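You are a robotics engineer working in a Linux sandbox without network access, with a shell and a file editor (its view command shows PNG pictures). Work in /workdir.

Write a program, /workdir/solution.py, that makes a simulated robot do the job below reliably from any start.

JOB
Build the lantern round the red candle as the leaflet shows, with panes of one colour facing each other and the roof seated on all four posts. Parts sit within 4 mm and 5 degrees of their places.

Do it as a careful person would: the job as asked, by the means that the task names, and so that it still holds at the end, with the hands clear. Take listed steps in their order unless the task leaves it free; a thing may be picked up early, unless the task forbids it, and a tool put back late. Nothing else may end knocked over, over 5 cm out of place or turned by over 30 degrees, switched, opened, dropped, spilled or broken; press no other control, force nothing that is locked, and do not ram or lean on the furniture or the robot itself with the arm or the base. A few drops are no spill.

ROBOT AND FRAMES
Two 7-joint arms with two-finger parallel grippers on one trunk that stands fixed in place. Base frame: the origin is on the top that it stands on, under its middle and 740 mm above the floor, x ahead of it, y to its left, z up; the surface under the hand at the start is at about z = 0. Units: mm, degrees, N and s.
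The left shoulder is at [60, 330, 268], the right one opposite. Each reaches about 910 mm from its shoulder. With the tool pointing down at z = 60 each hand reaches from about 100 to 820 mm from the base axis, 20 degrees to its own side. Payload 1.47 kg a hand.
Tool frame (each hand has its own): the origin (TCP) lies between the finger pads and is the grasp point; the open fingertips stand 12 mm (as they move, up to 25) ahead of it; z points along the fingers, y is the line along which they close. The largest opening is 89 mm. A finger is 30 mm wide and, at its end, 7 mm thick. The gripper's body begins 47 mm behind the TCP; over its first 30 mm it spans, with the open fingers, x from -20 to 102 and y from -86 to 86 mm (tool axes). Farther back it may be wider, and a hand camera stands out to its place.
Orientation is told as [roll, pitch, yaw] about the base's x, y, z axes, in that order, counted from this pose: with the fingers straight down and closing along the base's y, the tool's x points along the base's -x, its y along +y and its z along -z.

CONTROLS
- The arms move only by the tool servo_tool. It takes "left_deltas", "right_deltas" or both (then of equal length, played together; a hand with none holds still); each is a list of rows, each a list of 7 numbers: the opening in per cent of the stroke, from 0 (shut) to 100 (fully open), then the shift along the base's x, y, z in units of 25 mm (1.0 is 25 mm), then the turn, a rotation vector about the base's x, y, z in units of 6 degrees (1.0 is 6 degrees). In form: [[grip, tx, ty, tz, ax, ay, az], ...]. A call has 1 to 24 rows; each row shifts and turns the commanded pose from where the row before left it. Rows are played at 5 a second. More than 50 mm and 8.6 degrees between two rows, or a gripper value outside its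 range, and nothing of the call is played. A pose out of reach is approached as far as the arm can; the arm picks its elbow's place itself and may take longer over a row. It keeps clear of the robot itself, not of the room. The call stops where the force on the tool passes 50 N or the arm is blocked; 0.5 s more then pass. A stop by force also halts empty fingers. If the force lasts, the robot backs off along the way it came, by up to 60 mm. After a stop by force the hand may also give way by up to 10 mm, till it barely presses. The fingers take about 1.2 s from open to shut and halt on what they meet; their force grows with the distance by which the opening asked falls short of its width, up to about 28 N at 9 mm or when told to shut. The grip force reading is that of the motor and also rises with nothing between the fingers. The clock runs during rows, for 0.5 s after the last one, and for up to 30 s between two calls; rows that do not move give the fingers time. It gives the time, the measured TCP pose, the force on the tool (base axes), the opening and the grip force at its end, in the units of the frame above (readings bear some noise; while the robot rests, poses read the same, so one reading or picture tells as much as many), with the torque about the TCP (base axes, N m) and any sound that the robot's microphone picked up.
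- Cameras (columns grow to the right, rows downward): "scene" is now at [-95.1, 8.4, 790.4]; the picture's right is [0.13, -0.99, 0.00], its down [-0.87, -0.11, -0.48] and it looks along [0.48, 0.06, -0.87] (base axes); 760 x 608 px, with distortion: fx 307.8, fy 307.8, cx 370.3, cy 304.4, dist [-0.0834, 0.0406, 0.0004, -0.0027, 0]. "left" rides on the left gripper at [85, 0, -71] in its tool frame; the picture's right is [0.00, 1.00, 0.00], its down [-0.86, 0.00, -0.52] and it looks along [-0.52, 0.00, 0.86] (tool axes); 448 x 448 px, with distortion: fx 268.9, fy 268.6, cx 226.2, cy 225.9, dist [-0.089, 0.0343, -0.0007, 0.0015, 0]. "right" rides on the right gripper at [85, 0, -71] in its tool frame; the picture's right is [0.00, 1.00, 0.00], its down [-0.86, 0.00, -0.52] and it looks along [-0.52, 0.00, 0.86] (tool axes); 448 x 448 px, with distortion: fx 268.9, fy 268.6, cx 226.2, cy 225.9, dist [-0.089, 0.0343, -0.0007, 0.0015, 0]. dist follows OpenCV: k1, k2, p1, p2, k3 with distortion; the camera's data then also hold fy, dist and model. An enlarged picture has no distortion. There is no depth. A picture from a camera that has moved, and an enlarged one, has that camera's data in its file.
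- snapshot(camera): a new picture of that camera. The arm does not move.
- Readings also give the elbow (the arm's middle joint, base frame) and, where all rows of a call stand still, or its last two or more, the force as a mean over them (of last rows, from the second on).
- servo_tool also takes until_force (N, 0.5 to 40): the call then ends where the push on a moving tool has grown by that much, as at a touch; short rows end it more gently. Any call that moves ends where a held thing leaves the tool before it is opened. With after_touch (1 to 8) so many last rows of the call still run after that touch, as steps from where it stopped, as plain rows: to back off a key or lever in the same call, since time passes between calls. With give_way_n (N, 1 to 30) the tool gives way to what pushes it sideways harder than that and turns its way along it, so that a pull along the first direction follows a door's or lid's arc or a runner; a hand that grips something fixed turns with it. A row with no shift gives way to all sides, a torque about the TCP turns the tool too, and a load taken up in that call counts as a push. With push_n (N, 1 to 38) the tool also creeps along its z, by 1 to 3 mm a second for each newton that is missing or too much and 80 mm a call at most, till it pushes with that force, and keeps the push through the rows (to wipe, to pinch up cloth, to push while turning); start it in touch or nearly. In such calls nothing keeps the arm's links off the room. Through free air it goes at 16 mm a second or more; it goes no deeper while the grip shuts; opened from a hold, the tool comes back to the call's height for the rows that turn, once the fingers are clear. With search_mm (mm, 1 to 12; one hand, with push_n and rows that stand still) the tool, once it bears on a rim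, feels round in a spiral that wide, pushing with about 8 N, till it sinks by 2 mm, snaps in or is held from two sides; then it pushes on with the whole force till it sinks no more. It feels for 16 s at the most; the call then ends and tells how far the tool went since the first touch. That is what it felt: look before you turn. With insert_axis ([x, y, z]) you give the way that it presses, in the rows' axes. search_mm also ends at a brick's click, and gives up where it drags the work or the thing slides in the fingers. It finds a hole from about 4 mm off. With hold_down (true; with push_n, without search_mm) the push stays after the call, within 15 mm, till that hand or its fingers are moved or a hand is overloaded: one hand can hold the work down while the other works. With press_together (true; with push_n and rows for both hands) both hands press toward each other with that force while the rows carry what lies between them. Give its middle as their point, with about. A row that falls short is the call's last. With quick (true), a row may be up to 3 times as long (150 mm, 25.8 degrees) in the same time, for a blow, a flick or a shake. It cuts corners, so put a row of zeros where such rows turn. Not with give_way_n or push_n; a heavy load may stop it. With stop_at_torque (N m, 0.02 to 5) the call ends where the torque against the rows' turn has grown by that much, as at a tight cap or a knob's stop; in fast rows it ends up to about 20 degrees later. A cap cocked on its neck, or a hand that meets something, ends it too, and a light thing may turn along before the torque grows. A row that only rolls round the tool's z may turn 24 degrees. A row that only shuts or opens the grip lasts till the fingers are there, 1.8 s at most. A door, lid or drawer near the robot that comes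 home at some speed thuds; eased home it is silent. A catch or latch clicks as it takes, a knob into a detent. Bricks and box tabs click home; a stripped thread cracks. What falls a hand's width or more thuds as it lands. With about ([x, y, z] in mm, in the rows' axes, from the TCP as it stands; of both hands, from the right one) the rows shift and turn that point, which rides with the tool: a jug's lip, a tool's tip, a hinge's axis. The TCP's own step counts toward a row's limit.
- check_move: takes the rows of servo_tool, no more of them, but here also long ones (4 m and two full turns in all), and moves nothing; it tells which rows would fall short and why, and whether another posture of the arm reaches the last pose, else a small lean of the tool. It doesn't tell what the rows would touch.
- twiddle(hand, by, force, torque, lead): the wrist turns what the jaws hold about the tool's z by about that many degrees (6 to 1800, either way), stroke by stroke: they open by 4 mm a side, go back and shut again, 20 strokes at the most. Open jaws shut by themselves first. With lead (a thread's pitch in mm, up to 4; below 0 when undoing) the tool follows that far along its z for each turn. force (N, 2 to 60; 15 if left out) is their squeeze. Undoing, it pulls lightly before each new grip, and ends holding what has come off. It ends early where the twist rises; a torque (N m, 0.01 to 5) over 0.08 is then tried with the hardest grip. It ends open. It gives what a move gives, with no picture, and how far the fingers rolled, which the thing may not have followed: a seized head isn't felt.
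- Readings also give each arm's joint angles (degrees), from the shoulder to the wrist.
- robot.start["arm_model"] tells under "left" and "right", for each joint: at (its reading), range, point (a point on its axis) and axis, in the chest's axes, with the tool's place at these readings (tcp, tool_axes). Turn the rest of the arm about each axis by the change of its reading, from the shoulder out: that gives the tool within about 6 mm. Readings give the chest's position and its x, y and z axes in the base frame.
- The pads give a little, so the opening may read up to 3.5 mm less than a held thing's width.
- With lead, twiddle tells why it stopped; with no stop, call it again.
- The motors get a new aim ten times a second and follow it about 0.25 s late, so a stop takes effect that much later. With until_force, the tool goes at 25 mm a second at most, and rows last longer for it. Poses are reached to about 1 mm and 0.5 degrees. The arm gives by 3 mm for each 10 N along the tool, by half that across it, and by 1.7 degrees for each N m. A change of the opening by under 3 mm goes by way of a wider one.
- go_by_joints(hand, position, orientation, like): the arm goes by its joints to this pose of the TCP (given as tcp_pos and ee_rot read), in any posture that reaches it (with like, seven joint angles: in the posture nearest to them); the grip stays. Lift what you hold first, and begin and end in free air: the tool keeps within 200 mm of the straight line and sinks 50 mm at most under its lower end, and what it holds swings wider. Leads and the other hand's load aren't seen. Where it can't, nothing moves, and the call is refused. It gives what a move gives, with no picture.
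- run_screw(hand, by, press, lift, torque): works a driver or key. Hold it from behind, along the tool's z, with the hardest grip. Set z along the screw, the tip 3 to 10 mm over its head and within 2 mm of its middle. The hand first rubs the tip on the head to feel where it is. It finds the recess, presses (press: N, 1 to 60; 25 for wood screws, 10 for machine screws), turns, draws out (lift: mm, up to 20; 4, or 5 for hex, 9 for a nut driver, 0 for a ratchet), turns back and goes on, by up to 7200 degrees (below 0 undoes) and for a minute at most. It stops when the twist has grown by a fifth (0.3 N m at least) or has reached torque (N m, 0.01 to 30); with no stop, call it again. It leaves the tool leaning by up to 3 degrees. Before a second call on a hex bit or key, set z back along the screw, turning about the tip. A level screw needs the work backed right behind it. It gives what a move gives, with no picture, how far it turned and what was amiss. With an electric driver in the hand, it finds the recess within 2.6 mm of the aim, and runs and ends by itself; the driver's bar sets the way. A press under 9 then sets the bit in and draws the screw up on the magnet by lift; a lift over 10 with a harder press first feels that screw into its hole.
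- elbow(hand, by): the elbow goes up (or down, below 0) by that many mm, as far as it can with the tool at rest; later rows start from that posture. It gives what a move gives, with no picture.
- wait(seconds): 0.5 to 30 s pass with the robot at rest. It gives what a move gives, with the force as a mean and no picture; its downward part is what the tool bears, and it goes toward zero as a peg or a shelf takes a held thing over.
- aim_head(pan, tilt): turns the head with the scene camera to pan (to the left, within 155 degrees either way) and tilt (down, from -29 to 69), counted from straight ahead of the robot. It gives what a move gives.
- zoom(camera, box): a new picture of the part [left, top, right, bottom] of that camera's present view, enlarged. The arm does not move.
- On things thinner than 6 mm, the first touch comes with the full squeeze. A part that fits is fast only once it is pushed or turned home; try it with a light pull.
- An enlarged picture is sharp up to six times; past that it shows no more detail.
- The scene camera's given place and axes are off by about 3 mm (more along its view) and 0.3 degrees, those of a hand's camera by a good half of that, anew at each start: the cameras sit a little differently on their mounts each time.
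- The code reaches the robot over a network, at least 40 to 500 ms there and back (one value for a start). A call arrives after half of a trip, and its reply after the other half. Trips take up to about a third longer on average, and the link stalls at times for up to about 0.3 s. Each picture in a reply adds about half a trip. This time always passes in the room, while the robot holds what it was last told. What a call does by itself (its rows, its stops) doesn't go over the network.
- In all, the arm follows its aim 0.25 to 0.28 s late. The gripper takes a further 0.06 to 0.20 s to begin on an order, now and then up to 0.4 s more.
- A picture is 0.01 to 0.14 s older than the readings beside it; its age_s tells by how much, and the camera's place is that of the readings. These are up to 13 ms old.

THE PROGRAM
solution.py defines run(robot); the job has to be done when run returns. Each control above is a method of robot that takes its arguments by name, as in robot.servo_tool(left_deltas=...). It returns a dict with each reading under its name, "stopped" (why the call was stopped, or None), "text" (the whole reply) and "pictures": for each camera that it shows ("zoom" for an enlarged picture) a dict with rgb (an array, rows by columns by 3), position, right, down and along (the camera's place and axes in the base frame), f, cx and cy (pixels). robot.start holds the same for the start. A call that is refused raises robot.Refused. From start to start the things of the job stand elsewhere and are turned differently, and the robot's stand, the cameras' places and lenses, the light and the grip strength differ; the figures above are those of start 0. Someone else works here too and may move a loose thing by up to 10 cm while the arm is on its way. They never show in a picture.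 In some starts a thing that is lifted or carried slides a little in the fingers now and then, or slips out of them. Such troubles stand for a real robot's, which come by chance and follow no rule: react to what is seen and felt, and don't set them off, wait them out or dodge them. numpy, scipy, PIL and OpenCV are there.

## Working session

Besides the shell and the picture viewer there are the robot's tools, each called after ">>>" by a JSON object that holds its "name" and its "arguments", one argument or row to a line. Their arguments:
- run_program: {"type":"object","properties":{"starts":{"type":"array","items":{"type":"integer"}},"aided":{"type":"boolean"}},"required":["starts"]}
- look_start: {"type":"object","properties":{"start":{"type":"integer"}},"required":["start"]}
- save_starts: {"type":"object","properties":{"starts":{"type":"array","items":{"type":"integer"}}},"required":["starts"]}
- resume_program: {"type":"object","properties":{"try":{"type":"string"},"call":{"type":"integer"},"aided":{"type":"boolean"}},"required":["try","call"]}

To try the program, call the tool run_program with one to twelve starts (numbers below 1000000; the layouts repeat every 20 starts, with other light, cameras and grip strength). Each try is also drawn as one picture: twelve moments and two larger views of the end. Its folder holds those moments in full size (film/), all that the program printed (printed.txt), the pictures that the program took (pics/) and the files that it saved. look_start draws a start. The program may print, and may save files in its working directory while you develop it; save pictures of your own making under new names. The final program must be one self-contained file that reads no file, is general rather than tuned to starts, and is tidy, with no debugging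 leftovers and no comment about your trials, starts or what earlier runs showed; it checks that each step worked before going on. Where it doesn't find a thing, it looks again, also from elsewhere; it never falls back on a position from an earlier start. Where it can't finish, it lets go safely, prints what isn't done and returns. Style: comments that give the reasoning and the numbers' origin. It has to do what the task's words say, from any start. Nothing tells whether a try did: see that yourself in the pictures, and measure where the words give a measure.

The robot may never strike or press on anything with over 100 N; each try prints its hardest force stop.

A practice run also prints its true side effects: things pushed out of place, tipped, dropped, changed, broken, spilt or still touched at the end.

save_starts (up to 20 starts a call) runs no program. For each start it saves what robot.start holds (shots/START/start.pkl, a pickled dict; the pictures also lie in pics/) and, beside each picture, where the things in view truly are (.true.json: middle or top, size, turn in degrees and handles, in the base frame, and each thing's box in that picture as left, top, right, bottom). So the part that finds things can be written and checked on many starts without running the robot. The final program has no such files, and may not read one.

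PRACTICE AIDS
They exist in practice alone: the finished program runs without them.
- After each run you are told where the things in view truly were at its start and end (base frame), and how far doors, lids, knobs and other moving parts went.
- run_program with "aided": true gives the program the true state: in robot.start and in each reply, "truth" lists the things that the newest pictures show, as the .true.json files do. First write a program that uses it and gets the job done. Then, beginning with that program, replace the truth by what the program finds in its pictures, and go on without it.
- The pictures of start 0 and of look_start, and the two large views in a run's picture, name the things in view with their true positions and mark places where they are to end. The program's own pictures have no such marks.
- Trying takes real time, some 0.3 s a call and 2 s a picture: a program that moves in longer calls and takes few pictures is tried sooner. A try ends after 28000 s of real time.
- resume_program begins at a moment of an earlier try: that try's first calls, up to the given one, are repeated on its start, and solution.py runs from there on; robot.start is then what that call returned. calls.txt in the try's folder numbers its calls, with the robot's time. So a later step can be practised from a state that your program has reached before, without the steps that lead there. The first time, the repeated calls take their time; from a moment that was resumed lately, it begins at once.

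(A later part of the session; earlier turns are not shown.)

```bash
cd /workdir; wc -l src/*.py; cat dev/build.sh; ls
```

```text
   160 src/10_geometry.py
   135 src/20_parts.py
   331 src/30_vision.py
   168 src/35_stray.py
   319 src/40_arm.py
   412 src/50_bench.py
   741 src/60_build.py
  2266 total
#!/bin/bash
cd /workdir; cat src/[0-9]*.py > solution.py
if [ "$1" = dev ]; then cat dev/hooks.py >> solution.py; fi
if [ -n "$2" ]; then cat $2 >> solution.py; fi
python3 -m py_compile solution.py && wc -l solution.py
__pycache__
dev
pics
runs
shots
solution.py
src
start0
```

```bash
cd /workdir; dev/build.sh dev; df -h /workdir | tail -1
```

```text
2405 solution.py
/dev/vda        252G  4.8G   77G   6% /
```

>>> {"name": "run_program", "arguments": {
  "starts": [42,48,52,53,54,55,56,57,58,59]
}}

```text
start 42: the program ran to its end; ended at 756 s after 478 calls; force stops 0; side effects: none; picture: runs/036_start42/film.png
truly, at the start (base frame, mm): lantern foot middle [429.0, 8.0, 12.0], turned -84.0 degrees; pillar candle middle [250.0, -118.0, 40.0], turned 34.0 degrees; grooved post middle [346.0, 389.0, 83.0], turned 98.0 degrees; grooved post middle [354.0, 335.0, 83.0], turned -172.0 degrees; grooved post middle [362.0, 280.0, 83.0], turned 8.0 degrees; grooved post middle [370.0, 226.0, 83.0], turned -172.0 degrees; amber pane middle [451.0, -167.0, 68.0], turned 5.0 degrees; frosted pane middle [455.0, -211.0, 68.0], turned 5.0 degrees; amber pane middle [463.0, -298.0, 68.0], turned 5.0 degrees; frosted pane middle [458.0, -251.0, 68.0], turned 5.0 degrees; lantern roof middle [256.0, 90.0, 33.0], turned 70.0 degrees; post block middle [358.0, 308.0, 15.0], turned -82.0 degrees; pane block middle [457.0, -231.0, 15.0], turned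 -85.0 degrees; leaflet middle [637.0, 0.0, 133.0], turned -90.0 degrees
truly, at the end (base frame, mm): lantern foot middle [429.0, 8.0, 12.0], turned -84.0 degrees; pillar candle middle [430.0, 7.0, 56.0], turned 33.0 degrees; grooved post middle [482.0, -35.0, 83.0], turned 96.0 degrees; grooved post middle [377.0, 51.0, 83.0], turned -84.0 degrees; grooved post middle [386.0, -45.0, 83.0], turned 5.0 degrees; grooved post middle [472.0, 60.0, 83.0], turned -174.0 degrees; amber pane middle [424.0, 55.0, 84.0], turned 6.0 degrees; frosted pane middle [478.0, 12.0, 84.0], turned -84.0 degrees; frosted pane middle [382.0, 4.0, 84.0], turned 96.0 degrees; lantern roof middle [430.0, 8.0, 181.0], turned 96.0 degrees; post block middle [358.0, 308.0, 15.0], turned -82.0 degrees; wooden lid middle [638.0, 420.0, 79.0], turned -96.0 degrees
The lantern is built.
[478   756] END

start 48: the program ran to its end; ended at 791 s after 489 calls; force stops 0; side effects: none; picture: runs/036_start48/film.png
truly, at the start (base frame, mm): lantern foot middle [427.0, 41.0, 12.0], turned -96.0 degrees; pillar candle middle [375.0, -97.0, 40.0], turned -123.0 degrees; grooved post middle [472.0, 377.0, 83.0], turned 77.0 degrees; grooved post middle [460.0, 323.0, 83.0], turned 167.0 degrees; grooved post middle [447.0, 270.0, 83.0], turned -13.0 degrees; grooved post middle [435.0, 216.0, 83.0], turned 167.0 degrees; amber pane middle [436.0, -217.0, 68.0], turned 1.0 degrees; frosted pane middle [437.0, -261.0, 68.0], turned 1.0 degrees; amber pane middle [438.0, -349.0, 68.0], turned 1.0 degrees; frosted pane middle [438.0, -301.0, 68.0], turned 1.0 degrees; lantern roof middle [172.0, -175.0, 33.0], turned -133.0 degrees; post block middle [453.0, 297.0,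 15.0], turned -103.0 degrees; pane block middle [437.0, -281.0, 15.0], turned -89.0 degrees; leaflet middle [637.0, 0.0, 133.0], turned -90.0 degrees
truly, at the end (base frame, mm): lantern foot middle [427.0, 41.0, 12.0], turned -96.0 degrees; pillar candle middle [426.0, 40.0, 56.0], turned -122.0 degrees; grooved post middle [469.0, -12.0, 83.0], turned 84.0 degrees; grooved post middle [384.0, 94.0, 83.0], turned -96.0 degrees; grooved post middle [374.0, -2.0, 83.0], turned -6.0 degrees; grooved post middle [480.0, 83.0, 83.0], turned 173.0 degrees; amber pane middle [432.0, 89.0, 84.0], turned -6.0 degrees; frosted pane middle [379.0, 46.0, 84.0], turned 84.0 degrees; lantern roof middle [428.0, 41.0, 181.0], turned -96.0 degrees; pane block middle [437.0, -284.0, 15.0], turned -89.0 degrees; post block middle [453.0, 297.0, 15.0], turned -103.0 degrees; wooden lid middle [638.0, 420.0, 79.0], turned -96.0 degrees
The lantern is built.
[489   791] END

start 52: the program ran to its end; ended at 816 s after 558 calls; force stops 0; side effects: none; picture: runs/036_start52/film.png
truly, at the start (base frame, mm): lantern foot middle [410.0, -47.0, 12.0], turned -101.0 degrees; pillar candle middle [194.0, 17.0, 40.0], turned -11.0 degrees; grooved post middle [444.0, 287.0, 83.0], turned 62.0 degrees; grooved post middle [418.0, 239.0, 83.0], turned 152.0 degrees; grooved post middle [393.0, 190.0, 83.0], turned -28.0 degrees; grooved post middle [367.0, 141.0, 83.0], turned 152.0 degrees; amber pane middle [391.0, -212.0, 68.0], turned 6.0 degrees; frosted pane middle [396.0, -256.0, 68.0], turned 6.0 degrees; amber pane middle [406.0, -343.0, 68.0], turned 6.0 degrees; frosted pane middle [401.0, -296.0, 68.0], turned 6.0 degrees; lantern roof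 middle [222.0, -151.0, 33.0], turned -86.0 degrees; post block middle [406.0, 214.0, 15.0], turned -118.0 degrees; pane block middle [398.0, -276.0, 15.0], turned -84.0 degrees; leaflet middle [627.0, 48.0, 133.0], turned -88.0 degrees; wooden lid middle [638.0, 420.0, 79.0], turned -96.0 degrees; candle middle [638.0, 420.0, 40.0], turned -96.0 degrees
truly, at the end (base frame, mm): lantern foot middle [410.0, -47.0, 12.0], turned -101.0 degrees; pillar candle middle [411.0, -48.0, 56.0], turned -29.0 degrees; grooved post middle [448.0, -104.0, 83.0], turned 79.0 degrees; grooved post middle [467.0, -9.0, 83.0], turned 169.0 degrees; grooved post middle [354.0, -85.0, 83.0], turned -11.0 degrees; grooved post middle [372.0, 9.0, 83.0], turned -101.0 degrees; amber pane middle [401.0, -95.0, 84.0], turned -11.0 degrees; frosted pane middle [363.0, -38.0, 84.0], turned 79.0 degrees; lantern roof middle [412.0, -46.0, 181.0], turned -101.0 degrees; pane block middle [398.0, -276.0, 15.0], turned -84.0 degrees; wooden lid middle [638.0, 420.0, 79.0], turned -96.0 degrees; post block middle [406.0, 214.0, 15.0], turned -118.0 degrees
Trouble: the candle isn't where it was.
Trouble: the pane has slipped out of the fingers.
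The lantern is built.
[558   816] END

start 53: the program ran to its end; ended at 691 s after 481 calls; force stops 0; side effects: none; picture: runs/036_start53/film.png
truly, at the start (base frame, mm): lantern foot middle [302.0, -29.0, 12.0], turned -148.0 degrees; pillar candle middle [100.0, 126.0, 40.0], turned -115.0 degrees; grooved post middle [362.0, 293.0, 83.0], turned 92.0 degrees; grooved post middle [364.0, 238.0, 83.0], turned -178.0 degrees; grooved post middle [366.0, 183.0, 83.0], turned 2.0 degrees; grooved post middle [368.0, 128.0, 83.0], turned -178.0 degrees; amber pane middle [414.0, -209.0, 68.0], turned -2.0 degrees; frosted pane middle [413.0, -253.0, 68.0], turned -2.0 degrees; amber pane middle [410.0, -341.0, 68.0], turned -2.0 degrees; frosted pane middle [412.0, -294.0, 68.0], turned -2.0 degrees; lantern roof middle [210.0, -238.0, 33.0], turned 97.0 degrees; leaflet middle [587.0, -50.0, 133.0], turned -90.0 degrees; post block middle [365.0, 210.0, 15.0], turned -88.0 degrees; pane block middle [412.0, -273.0, 15.0], turned -92.0 degrees; wooden lid middle [588.0, 370.0, 79.0], turned -96.0 degrees; candle middle [588.0, 370.0, 40.0], turned -96.0 degrees
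truly, at the end (base frame, mm): lantern foot middle [302.0, -29.0, 12.0], turned -148.0 degrees; pillar candle middle [302.0, -30.0, 56.0], turned -106.0 degrees; grooved post middle [235.0, -15.0, 83.0], turned -57.0 degrees; grooved post middle [368.0, -44.0, 83.0], turned 123.0 degrees; grooved post middle [287.0, -96.0, 83.0], turned 32.0 degrees; grooved post middle [316.0, 37.0, 83.0], turned -148.0 degrees; amber pane middle [275.0, 11.0, 84.0], turned 32.0 degrees; frosted pane middle [261.0, -54.0, 84.0], turned -57.0 degrees; frosted pane middle [342.0, -3.0, 84.0], turned -57.0 degrees; lantern roof middle [302.0, -29.0, 181.0], turned 123.0 degrees; wooden lid middle [588.0, 370.0, 79.0], turned -96.0 degrees; wooden lid middle [613.0, 465.0, 79.0], turned -82.0 degrees; pane block middle [412.0, -273.0, 15.0], turned -92.0 degrees; post block middle [365.0, 210.0, 15.0], turned -88.0 degrees; candle middle [588.0, 370.0, 40.0], turned -96.0 degrees
The lantern is built.
[481   691] END

start 54: the program ran to its end; ended at 862 s after 583 calls; force stops 0; side effects: none; picture: runs/036_start54/film.png
truly, at the start (base frame, mm): lantern foot middle [163.0, 2.0, 12.0], turned -157.0 degrees; pillar candle middle [401.0, 13.0, 40.0], turned 124.0 degrees; grooved post middle [310.0, 354.0, 83.0], turned 112.0 degrees; grooved post middle [330.0, 303.0, 83.0], turned -158.0 degrees; grooved post middle [350.0, 252.0, 83.0], turned 22.0 degrees; grooved post middle [370.0, 201.0, 83.0], turned -158.0 degrees; amber pane middle [419.0, -187.0, 68.0], turned 1.0 degrees; frosted pane middle [419.0, -231.0, 68.0], turned 1.0 degrees; amber pane middle [420.0, -319.0, 68.0], turned 1.0 degrees; frosted pane middle [420.0, -271.0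, 68.0], turned 1.0 degrees; lantern roof middle [242.0, -211.0, 33.0], turned -69.0 degrees; leaflet middle [587.0, 0.0, 133.0], turned -90.0 degrees; post block middle [340.0, 277.0, 15.0], turned -68.0 degrees; pane block middle [419.0, -251.0, 15.0], turned -89.0 degrees; wooden lid middle [588.0, 420.0, 79.0], turned -96.0 degrees; candle middle [588.0, 420.0, 40.0], turned -96.0 degrees
truly, at the end (base frame, mm): lantern foot middle [163.0, 2.0, 12.0], turned -157.0 degrees; pillar candle middle [164.0, 2.0, 56.0], turned 113.0 degrees; grooved post middle [100.0, 27.0, 83.0], turned -66.0 degrees; grooved post middle [227.0, -24.0, 83.0], turned 113.0 degrees; grooved post middle [138.0, -61.0, 83.0], turned 24.0 degrees; grooved post middle [188.0, 65.0, 83.0], turned -156.0 degrees; amber pane middle [144.0, 45.0, 84.0], turned 24.0 degrees; frosted pane middle [119.0, -17.0, 84.0], turned 114.0 degrees; amber pane middle [182.0, -42.0, 84.0], turned 23.0 degrees; frosted pane middle [208.0, 20.0, 84.0], turned 113.0 degrees; lantern roof middle [164.0, 1.0, 181.0], turned -66.0 degrees; wooden lid middle [588.0, 420.0, 79.0], turned -96.0 degrees; post block middle [340.0, 277.0, 15.0], turned -68.0 degrees; wooden lid middle [613.0, 515.0, 79.0], turned -82.0 degrees; pane block middle [419.0, -251.0, 15.0], turned -89.0 degrees; candle middle [588.0, 420.0, 40.0], turned -96.0 degrees
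The lantern is built.
[583   862] END

start 55: the program ran to its end; ended at 1097 s after 652 calls; force stops 0; side effects: none; picture: runs/036_start55/film.png
truly, at the start (base frame, mm): lantern foot middle [179.0, 23.0, 12.0], turned -171.0 degrees; pillar candle middle [421.0, 13.0, 40.0], turned 47.0 degrees; grooved post middle [310.0, 305.0, 83.0], turned 91.0 degrees; grooved post middle [311.0, 250.0, 83.0], turned -179.0 degrees; grooved post middle [312.0, 195.0, 83.0], turned 1.0 degrees; grooved post middle [314.0, 140.0, 83.0], turned -179.0 degrees; amber pane middle [423.0, -87.0, 68.0], turned 15.0 degrees; frosted pane middle [435.0, -130.0, 68.0], turned 15.0 degrees; amber pane middle [458.0, -214.0, 68.0], turned 15.0 degrees; frosted pane middle [445.0, -169.0, 68.0], turned 15.0 degrees; lantern roof middle [228.0, -324.0, 33.0], turned -60.0 degrees; post block middle [312.0, 222.0, 15.0], turned -89.0 degrees; pane block middle [440.0, -149.0, 15.0], turned -75.0 degrees; leaflet middle [634.0, 83.0, 133.0], turned -90.0 degrees
truly, at the end (base frame, mm): lantern foot middle [179.0, 23.0, 12.0], turned -171.0 degrees; pillar candle middle [180.0, 24.0, 56.0], turned 55.0 degrees; grooved post middle [124.0, 63.0, 83.0], turned -81.0 degrees; grooved post middle [234.0, -16.0, 83.0], turned 99.0 degrees; grooved post middle [139.0, -32.0, 83.0], turned 9.0 degrees; grooved post middle [219.0, 78.0, 83.0], turned -171.0 degrees; amber pane middle [172.0, 71.0, 84.0], turned 9.0 degrees; frosted pane middle [132.0, 16.0, 84.0], turned 99.0 degrees; amber pane middle [188.0, -24.0, 84.0], turned 9.0 degrees; frosted pane middle [227.0, 31.0, 84.0], turned 99.0 degrees; lantern roof middle [179.0, 22.0, 181.0], turned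 -81.0 degrees; post block middle [312.0, 222.0, 15.0], turned -89.0 degrees; wooden lid middle [638.0, 420.0, 79.0], turned -96.0 degrees
The lantern is built.
[652  1097] END

start 56: the program ran to its end; ended at 936 s after 607 calls; force stops 0; side effects: none; picture: runs/036_start56/film.png
truly, at the start (base frame, mm): lantern foot middle [315.0, 70.0, 12.0], turned 58.0 degrees; pillar candle middle [98.0, 210.0, 40.0], turned 43.0 degrees; grooved post middle [326.0, 432.0, 83.0], turned 96.0 degrees; grooved post middle [332.0, 377.0, 83.0], turned -174.0 degrees; grooved post middle [338.0, 323.0, 83.0], turned 6.0 degrees; grooved post middle [344.0, 268.0, 83.0], turned -174.0 degrees; amber pane middle [448.0, -113.0, 68.0], turned 1.0 degrees; frosted pane middle [449.0, -157.0, 68.0], turned 1.0 degrees; amber pane middle [450.0, -245.0, 68.0], turned 1.0 degrees; frosted pane middle [449.0, -197.0, 68.0], turned 1.0 degrees; lantern roof middle [251.0, -230.0, 33.0], turned -12.0 degrees; leaflet middle [558.0, 182.0, 133.0], turned -86.0 degrees; post block middle [335.0, 350.0, 15.0], turned -84.0 degrees; pane block middle [449.0, -177.0, 15.0], turned -89.0 degrees; wooden lid middle [638.0, 520.0, 79.0], turned -96.0 degrees
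truly, at the end (base frame, mm): lantern foot middle [315.0, 70.0, 12.0], turned 58.0 degrees; pillar candle middle [314.0, 70.0, 56.0], turned 36.0 degrees; grooved post middle [330.0, 4.0, 83.0], turned 58.0 degrees; grooved post middle [299.0, 136.0, 83.0], turned -122.0 degrees; grooved post middle [248.0, 54.0, 83.0], turned -32.0 degrees; grooved post middle [381.0, 85.0, 83.0], turned 148.0 degrees; amber pane middle [340.0, 110.0, 84.0], turned -32.0 degrees; frosted pane middle [274.0, 95.0, 84.0], turned 58.0 degrees; amber pane middle [289.0, 29.0, 84.0], turned -32.0 degrees; frosted pane middle [355.0, 44.0, 84.0], turned 58.0 degrees; lantern roof middle [315.0, 69.0, 181.0], turned -32.0 degrees; post block middle [335.0, 350.0, 15.0], turned -84.0 degrees; wooden lid middle [638.0, 520.0, 79.0], turned -96.0 degrees
The lantern is built.
[607   936] END

start 57: the program ran to its end; ended at 1878 s after 1143 calls; force stops 0; side effects: none; picture: runs/036_start57/film.png
truly, at the start (base frame, mm): lantern foot middle [81.0, 148.0, 12.0], turned 156.0 degrees; pillar candle middle [238.0, -108.0, 40.0], turned -97.0 degrees; grooved post middle [244.0, 152.0, 83.0], turned 123.0 degrees; grooved post middle [274.0, 106.0, 83.0], turned -147.0 degrees; grooved post middle [304.0, 60.0, 83.0], turned 33.0 degrees; grooved post middle [335.0, 14.0, 83.0], turned -147.0 degrees; amber pane middle [361.0, -119.0, 68.0], turned 23.0 degrees; frosted pane middle [379.0, -160.0, 68.0], turned 23.0 degrees; amber pane middle [413.0, -240.0, 68.0], turned 23.0 degrees; frosted pane middle [395.0, -197.0, 68.0], turned 23.0 degrees; lantern roof middle [279.0, -397.0, 33.0], turned -162.0 degrees; leaflet middle [587.0, -50.0, 133.0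], turned -90.0 degrees; post block middle [289.0, 83.0, 15.0], turned -57.0 degrees; pane block middle [387.0, -178.0, 15.0], turned -67.0 degrees; wooden lid middle [588.0, 370.0, 79.0], turned -96.0 degrees; candle middle [588.0, 370.0, 40.0], turned -96.0 degrees
truly, at the end (base frame, mm): lantern foot middle [81.0, 148.0, 12.0], turned 156.0 degrees; pillar candle middle [81.0, 147.0, 56.0], turned -65.0 degrees; grooved post middle [57.0, 211.0, 83.0], turned -114.0 degrees; grooved post middle [18.0, 123.0, 83.0], turned -24.0 degrees; grooved post middle [145.0, 172.0, 83.0], turned 156.0 degrees; grooved post middle [106.0, 84.0, 83.0], turned 66.0 degrees; amber pane middle [183.0, -111.0, 2.0], turned -179.0 degrees; frosted pane middle [379.0, -160.0, 68.0], turned 23.0 degrees; amber pane middle [61.0, 104.0, 84.0], turned -24.0 degrees; frosted pane middle [395.0, -197.0, 68.0], turned 23.0 degrees; lantern roof middle [279.0, -397.0, 33.0], turned -162.0 degrees; wooden lid middle [588.0, 370.0, 79.0], turned -96.0 degrees; wooden lid middle [613.0, 465.0, 79.0], turned -82.0 degrees; candle middle [588.0, 370.0, 40.0], turned -96.0 degrees
Trouble: the pane met nothing where it should have.
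Trouble: a post isn't standing in its socket.
Trouble: a post isn't standing in its socket.
[858  1366] SOUND heard: thud
[1131  1859] SOUND heard: thud
Not in place: pane, pane, pane, roof.
[1143  1878] END

start 58: the program ran to its end; ended at 1091 s after 811 calls; force stops 0; side effects: none; picture: runs/036_start58/film.png
truly, at the start (base frame, mm): lantern foot middle [293.0, 38.0, 12.0], turned -63.0 degrees; pillar candle middle [433.0, -2.0, 40.0], turned 153.0 degrees; grooved post middle [265.0, 348.0, 83.0], turned 114.0 degrees; grooved post middle [287.0, 298.0, 83.0], turned -156.0 degrees; grooved post middle [310.0, 247.0, 83.0], turned 24.0 degrees; grooved post middle [332.0, 197.0, 83.0], turned -156.0 degrees; amber pane middle [416.0, -182.0, 68.0], turned -11.0 degrees; frosted pane middle [408.0, -225.0, 68.0], turned -11.0 degrees; amber pane middle [392.0, -312.0, 68.0], turned -11.0 degrees; frosted pane middle [401.0, -265.0, 68.0], turned -11.0 degrees; lantern roof middle [210.0, -228.0, 33.0], turned -36.0 degrees; post block middle [299.0, 272.0, 15.0], turned -66.0 degrees; pane block middle [404.0, -245.0, 15.0], turned -101.0 degrees; leaflet middle [587.0, 0.0, 133.0], turned -90.0 degrees; wooden lid middle [588.0, 420.0, 79.0], turned -96.0 degrees; candle middle [588.0, 420.0, 40.0], turned -96.0 degrees
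truly, at the end (base frame, mm): lantern foot middle [293.0, 38.0, 12.0], turned -63.0 degrees; pillar candle middle [294.0, 38.0, 56.0], turned 151.0 degrees; grooved post middle [229.0, 59.0, 83.0], turned -63.0 degrees; grooved post middle [358.0, 17.0, 83.0], turned 117.0 degrees; grooved post middle [272.0, -27.0, 83.0], turned 27.0 degrees; grooved post middle [315.0, 103.0, 83.0], turned -153.0 degrees; frosted pane middle [251.0, 16.0, 84.0], turned -63.0 degrees; frosted pane middle [336.0, 60.0, 84.0], turned -64.0 degrees; lantern roof middle [294.0, 39.0, 181.0], turned -63.0 degrees; wooden lid middle [588.0, 420.0, 79.0], turned -96.0 degrees; post block middle [299.0, 273.0, 15.0], turned -66.0 degrees; wooden lid middle [613.0, 515.0, 79.0], turned -82.0 degrees; pane block middle [404.0, -245.0, 15.0], turned -101.0 degrees; candle middle [588.0, 420.0, 40.0], turned -96.0 degrees
Trouble: the roof doesn't go into its place.
Trouble: the roof doesn't go into its place.
The lantern is built.
[811  1091] END

start 59: the program ran to its end; ended at 348 s after 547 calls; force stops 0; side effects: none; picture: runs/036_start59/film.png
truly, at the start (base frame, mm): lantern foot middle [224.0, 42.0, 12.0], turned 18.0 degrees; pillar candle middle [-65.0, 79.0, 40.0], turned 78.0 degrees; grooved post middle [197.0, 345.0, 83.0], turned 96.0 degrees; grooved post middle [203.0, 290.0, 83.0], turned -174.0 degrees; grooved post middle [208.0, 235.0, 83.0], turned 6.0 degrees; grooved post middle [214.0, 180.0, 83.0], turned -174.0 degrees; amber pane middle [251.0, -204.0, 68.0], turned 0.0 degrees; frosted pane middle [251.0, -248.0, 68.0], turned 0.0 degrees; amber pane middle [252.0, -336.0, 68.0], turned 0.0 degrees; frosted pane middle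 [251.0, -289.0, 68.0], turned 0.0 degrees; lantern roof middle [24.0, -168.0, 33.0], turned -141.0 degrees; leaflet middle [431.0, 22.0, 133.0], turned -89.0 degrees; wooden lid middle [438.0, 420.0, 79.0], turned -96.0 degrees; pane block middle [251.0, -269.0, 15.0], turned -90.0 degrees; candle middle [438.0, 420.0, 40.0], turned -96.0 degrees; post block middle [206.0, 263.0, 15.0], turned -84.0 degrees
truly, at the end (base frame, mm): lantern foot middle [224.0, 42.0, 12.0], turned 18.0 degrees; pillar candle middle [-65.0, 79.0, 40.0], turned 78.0 degrees; grooved post middle [197.0, 345.0, 83.0], turned 96.0 degrees; grooved post middle [203.0, 290.0, 83.0], turned -174.0 degrees; grooved post middle [208.0, 235.0, 83.0], turned 6.0 degrees; grooved post middle [214.0, 180.0, 83.0], turned -174.0 degrees; amber pane middle [251.0, -204.0, 68.0], turned 0.0 degrees; frosted pane middle [251.0, -248.0, 68.0], turned 0.0 degrees; amber pane middle [252.0, -336.0, 68.0], turned 0.0 degrees; frosted pane middle [251.0, -289.0, 68.0], turned 0.0 degrees; lantern roof middle [24.0, -168.0, 33.0], turned -141.0 degrees; wooden lid middle [438.0, 420.0, 79.0], turned -96.0 degrees; wooden lid middle [463.0, 515.0, 79.0], turned -82.0 degrees; post block middle [206.0, 263.0, 15.0], turned -84.0 degrees; candle middle [438.0, 420.0, 40.0], turned -96.0 degrees; candle middle [463.0, 515.0, 40.0], turned -82.0 degrees
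Trouble: the right arm fell short.
Trouble: the right arm finds no way aside.
Trouble: the right arm fell short.
Trouble: the right arm fell short.
Trouble: the right arm finds no way aside.
Not in place: candle, post, post, post, post, pane, pane, pane, pane, roof.
[547   343] END
```

```bash
cd /workdir; cat dev/brief.sh; head -60 runs/036_start59/log.txt | cut -c1-260
```

```text
#!/bin/bash
# brief.sh RUN [extra grep]
for d in /workdir/runs/$1_start*; do echo "== ${d##*start}"; grep "DROP\|^Trouble\|scouted\|>> hand_over\|>> stow\|RECOV\|FAILED\|SLIP\|STOP${2:+\\|$2}" $d/log.txt | grep -v "slipped out" | sed 's/np.float64//; s/array//g' | cut -c1-110 | awk '/scouted/{if(p&&$0~/scouted 0\.[6-9]/&&p~/scouted 0\.[6-9]/){p=$0;next} if(p)print p; p=$0; next} {if(p)print p; p=""; print} END{if(p)print p}'; done
[  0     0] @state
[  0     0] >> park
[  3     4] ELBOW right
[  5     7] ELBOW right
[  7    10] ELBOW right
[  8    11] ELBOW right
[  8    11] >> park
[ 12    17] ELBOW left
[ 15    18]   fit recognise foot s1.00 n305 d [ 0.01  0.22 -2.98 -0.12  0.22 -0.26] at [224.4  40.7  -3. ] 18.2
[ 16    18]   fit recognise post block s0.97 n133 d [-2.61  2.15 -4.75 -0.09  0.18  0.21] at [206.5 262.   -4.8] 95.7
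[ 17    18]   fit recognise pane block s0.59 n156 d [-2.7   2.   -2.88 -0.1   0.24  0.19] at [227.7 243.6  -2.9] 95.7
[ 18    18]   fit recognise pane block s0.98 n143 d [ 1.89  1.78 -3.4   0.04  0.11  0.45] at [ 252.4 -270.3   -3.4] 90.5
[ 19    18]   fit recognise candle s0.87 n103 d [-1.73 -3.2  -2.48  0.47 -0.05 -0.8 ] at [-64.4  77.3  67.5] 0.7
[ 20    18]   fit recognise roof s0.90 n252 d [-0.13  0.95 -2.94  0.09 -0.18 -4.24] at [  25.1 -170.2   62.1] 38.8
[ 24    31]   fit calibrate foot s0.98 n305 d [-1.35  0.27  0.06  0.1  -0.05 -0.07] at [223.1  40.6   0.1] 18.2
[ 24    31]   fit calibrate foot s0.98 n305 d [ 0.01  0.    0.    0.06 -0.03  0.  ] at [223.1  40.6   0.1] 18.2
[ 27    37] ELBOW right
[ 28    37]   fit calibrate foot s0.99 n305 d [ 0.22 -0.13  0.17 -0.01  0.07 -0.01] at [223.3  40.5   0.2] 18.2
[ 28    37]   fit calibrate foot s0.99 n305 d [-0.    0.    0.01  0.    0.01 -0.  ] at [223.3  40.5   0.2] 18.2
[ 33    43]   fit calibrate foot s1.00 n258 d [ 1.34  0.58  0.01 -0.02 -0.07  0.  ] at [224.4  41.5   0. ] 18.2
[ 33    43]   fit calibrate foot s1.00 n258 d [ 0.01 -0.    0.01 -0.01 -0.02  0.  ] at [224.4  41.5   0. ] 18.2
[ 36    46]   fit calibrate foot s1.00 n305 d [-0.16 -0.19 -0.28  0.03 -0.03 -0.01] at [224.3  41.3  -0.3] 18.2
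[ 36    46]   fit calibrate foot s1.00 n305 d [ 0.    0.    0.01  0.01 -0.01  0.  ] at [224.3  41.3  -0.3] 18.2
[ 39    51]   fit calibrate foot s1.00 n258 d [ 0.92 -1.14  0.4  -0.1  -0.14 -0.01] at [225.5  40.5   0.4] 18.1
[ 39    51]   fit calibrate foot s1.00 n258 d [ 0.03 -0.02  0.03 -0.1  -0.1   0.  ] at [225.6  40.5   0.4] 18.1
[ 42    54]   fit calibrate foot s0.99 n305 d [-0.22  0.23  0.11 -0.27 -0.06  0.02] at [225.3  40.6   0.1] 18.2
[ 42    54]   fit calibrate foot s0.99 n305 d [ 0.02 -0.03  0.06 -0.07 -0.04 -0.  ] at [225.3  40.6   0.2] 18.2
[ 42    54] CAL 6 [ 0.56  0.15  0.39 -0.12 -0.01 -0.06] [224.32  40.43   0.  ] 18.20 misfit 1.9
[ 42    54] >> park
[ 47    64] ELBOW right
[ 49    66] ELBOW right
[ 50    68] ELBOW right
[ 54    73] ELBOW left
[ 56    76] ELBOW left
[ 57    77] ELBOW left
[ 59    77]   fit calibrate foot s0.90 n305 d [-1.59 -1.49 -2.29 -0.21  0.17 -0.04] at [223.3  38.5  -2.3] 18.2
[ 59    77]   fit calibrate foot s0.90 n305 d [-0.   -0.03 -0.02 -0.14  0.08 -0.01] at [223.3  38.5  -2.3] 18.1
[ 62    81]   fit calibrate foot s0.99 n305 d [ 0.18  0.46 -2.46 -0.09  0.32  0.03] at [223.3  39.   -2.5] 18.2
[ 62    81]   fit calibrate foot s0.99 n305 d [-0.02 -0.01  0.04 -0.03  0.06 -0.  ] at [223.3  39.   -2.4] 18.2
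[ 65    86] ELBOW left
[ 68    89]   fit calibrate foot s0.99 n260 d [ 3.29 -0.17 -1.91 -0.2  -0.11 -0.02] at [226.5  39.8  -1.9] 18.2
[ 68    89]   fit calibrate foot s0.99 n260 d [ 0.01 -0.01 -0.01 -0.04 -0.04 -0.01] at [226.5  39.8  -1.9] 18.2
[ 71    92]   fit calibrate foot s0.92 n344 d [ 0.33 -0.16 -2.9  -0.46 -0.16 -0.01] at [226.8  39.8  -2.9] 18.2
[ 71    92]   fit calibrate foot s0.93 n344 d [ 0.03 -0.04  0.07 -0.09 -0.06 -0.  ] at [226.9  39.7  -2.8] 18.2
[ 75    99] ELBOW left
[ 77   101] ELBOW left
[ 78   101]   fit calibrate foot s1.00 n260 d [ 0.44  3.49 -2.09  0.04 -0.27  0.01] at [226.2  43.2  -2.1] 18.2
[ 78   101]   fit calibrate foot s1.00 n260 d [ 0.05  0.02  0.04  0.06 -0.21  0.01] at [226.2  43.2  -2. ] 18.2
[ 81   105]   fit calibrate foot s0.99 n305 d [-0.32 -0.21 -2.11  0.11 -0.54 -0.02] at [226.   42.9  -2.1] 18.2
[ 81   105]   fit calibrate foot s0.99 n305 d [ 0.02 -0.    0.04  0.04 -0.1  -0.01] at [226.   42.9  -2.1] 18.1
[ 81   105] CAL 6 [ 0.4   1.06 -1.44 -0.37  0.14  0.01] [224.49  41.07   0.  ] 18.22 misfit 2.4
[ 81   105] @state
[ 81   105] >> fetch_loose
[ 81   105] >> park
[ 85   112] ELBOW left
[ 87   116] ELBOW left
[ 89   119] ELBOW left
[ 90   119]   chk right : row 4, 5, 6, 7, 8 (row 4: the arm would meet the other arm; short by 144.0 mm and 16.0 degrees; another posture of the arm reaches the last p
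[ 91   119]   chk right : row 4, 5, 6, 7, 8, 9 (row 4: the arm would meet the robot's body; short by 31.0 mm and 3.0 degrees; another posture of the arm reaches the la
[ 92   119]   chk right : row 8 (row 8: the arm would meet the robot's body; short by 30.0 mm and 3.0 degrees; another posture of the arm reaches the last pose)
```

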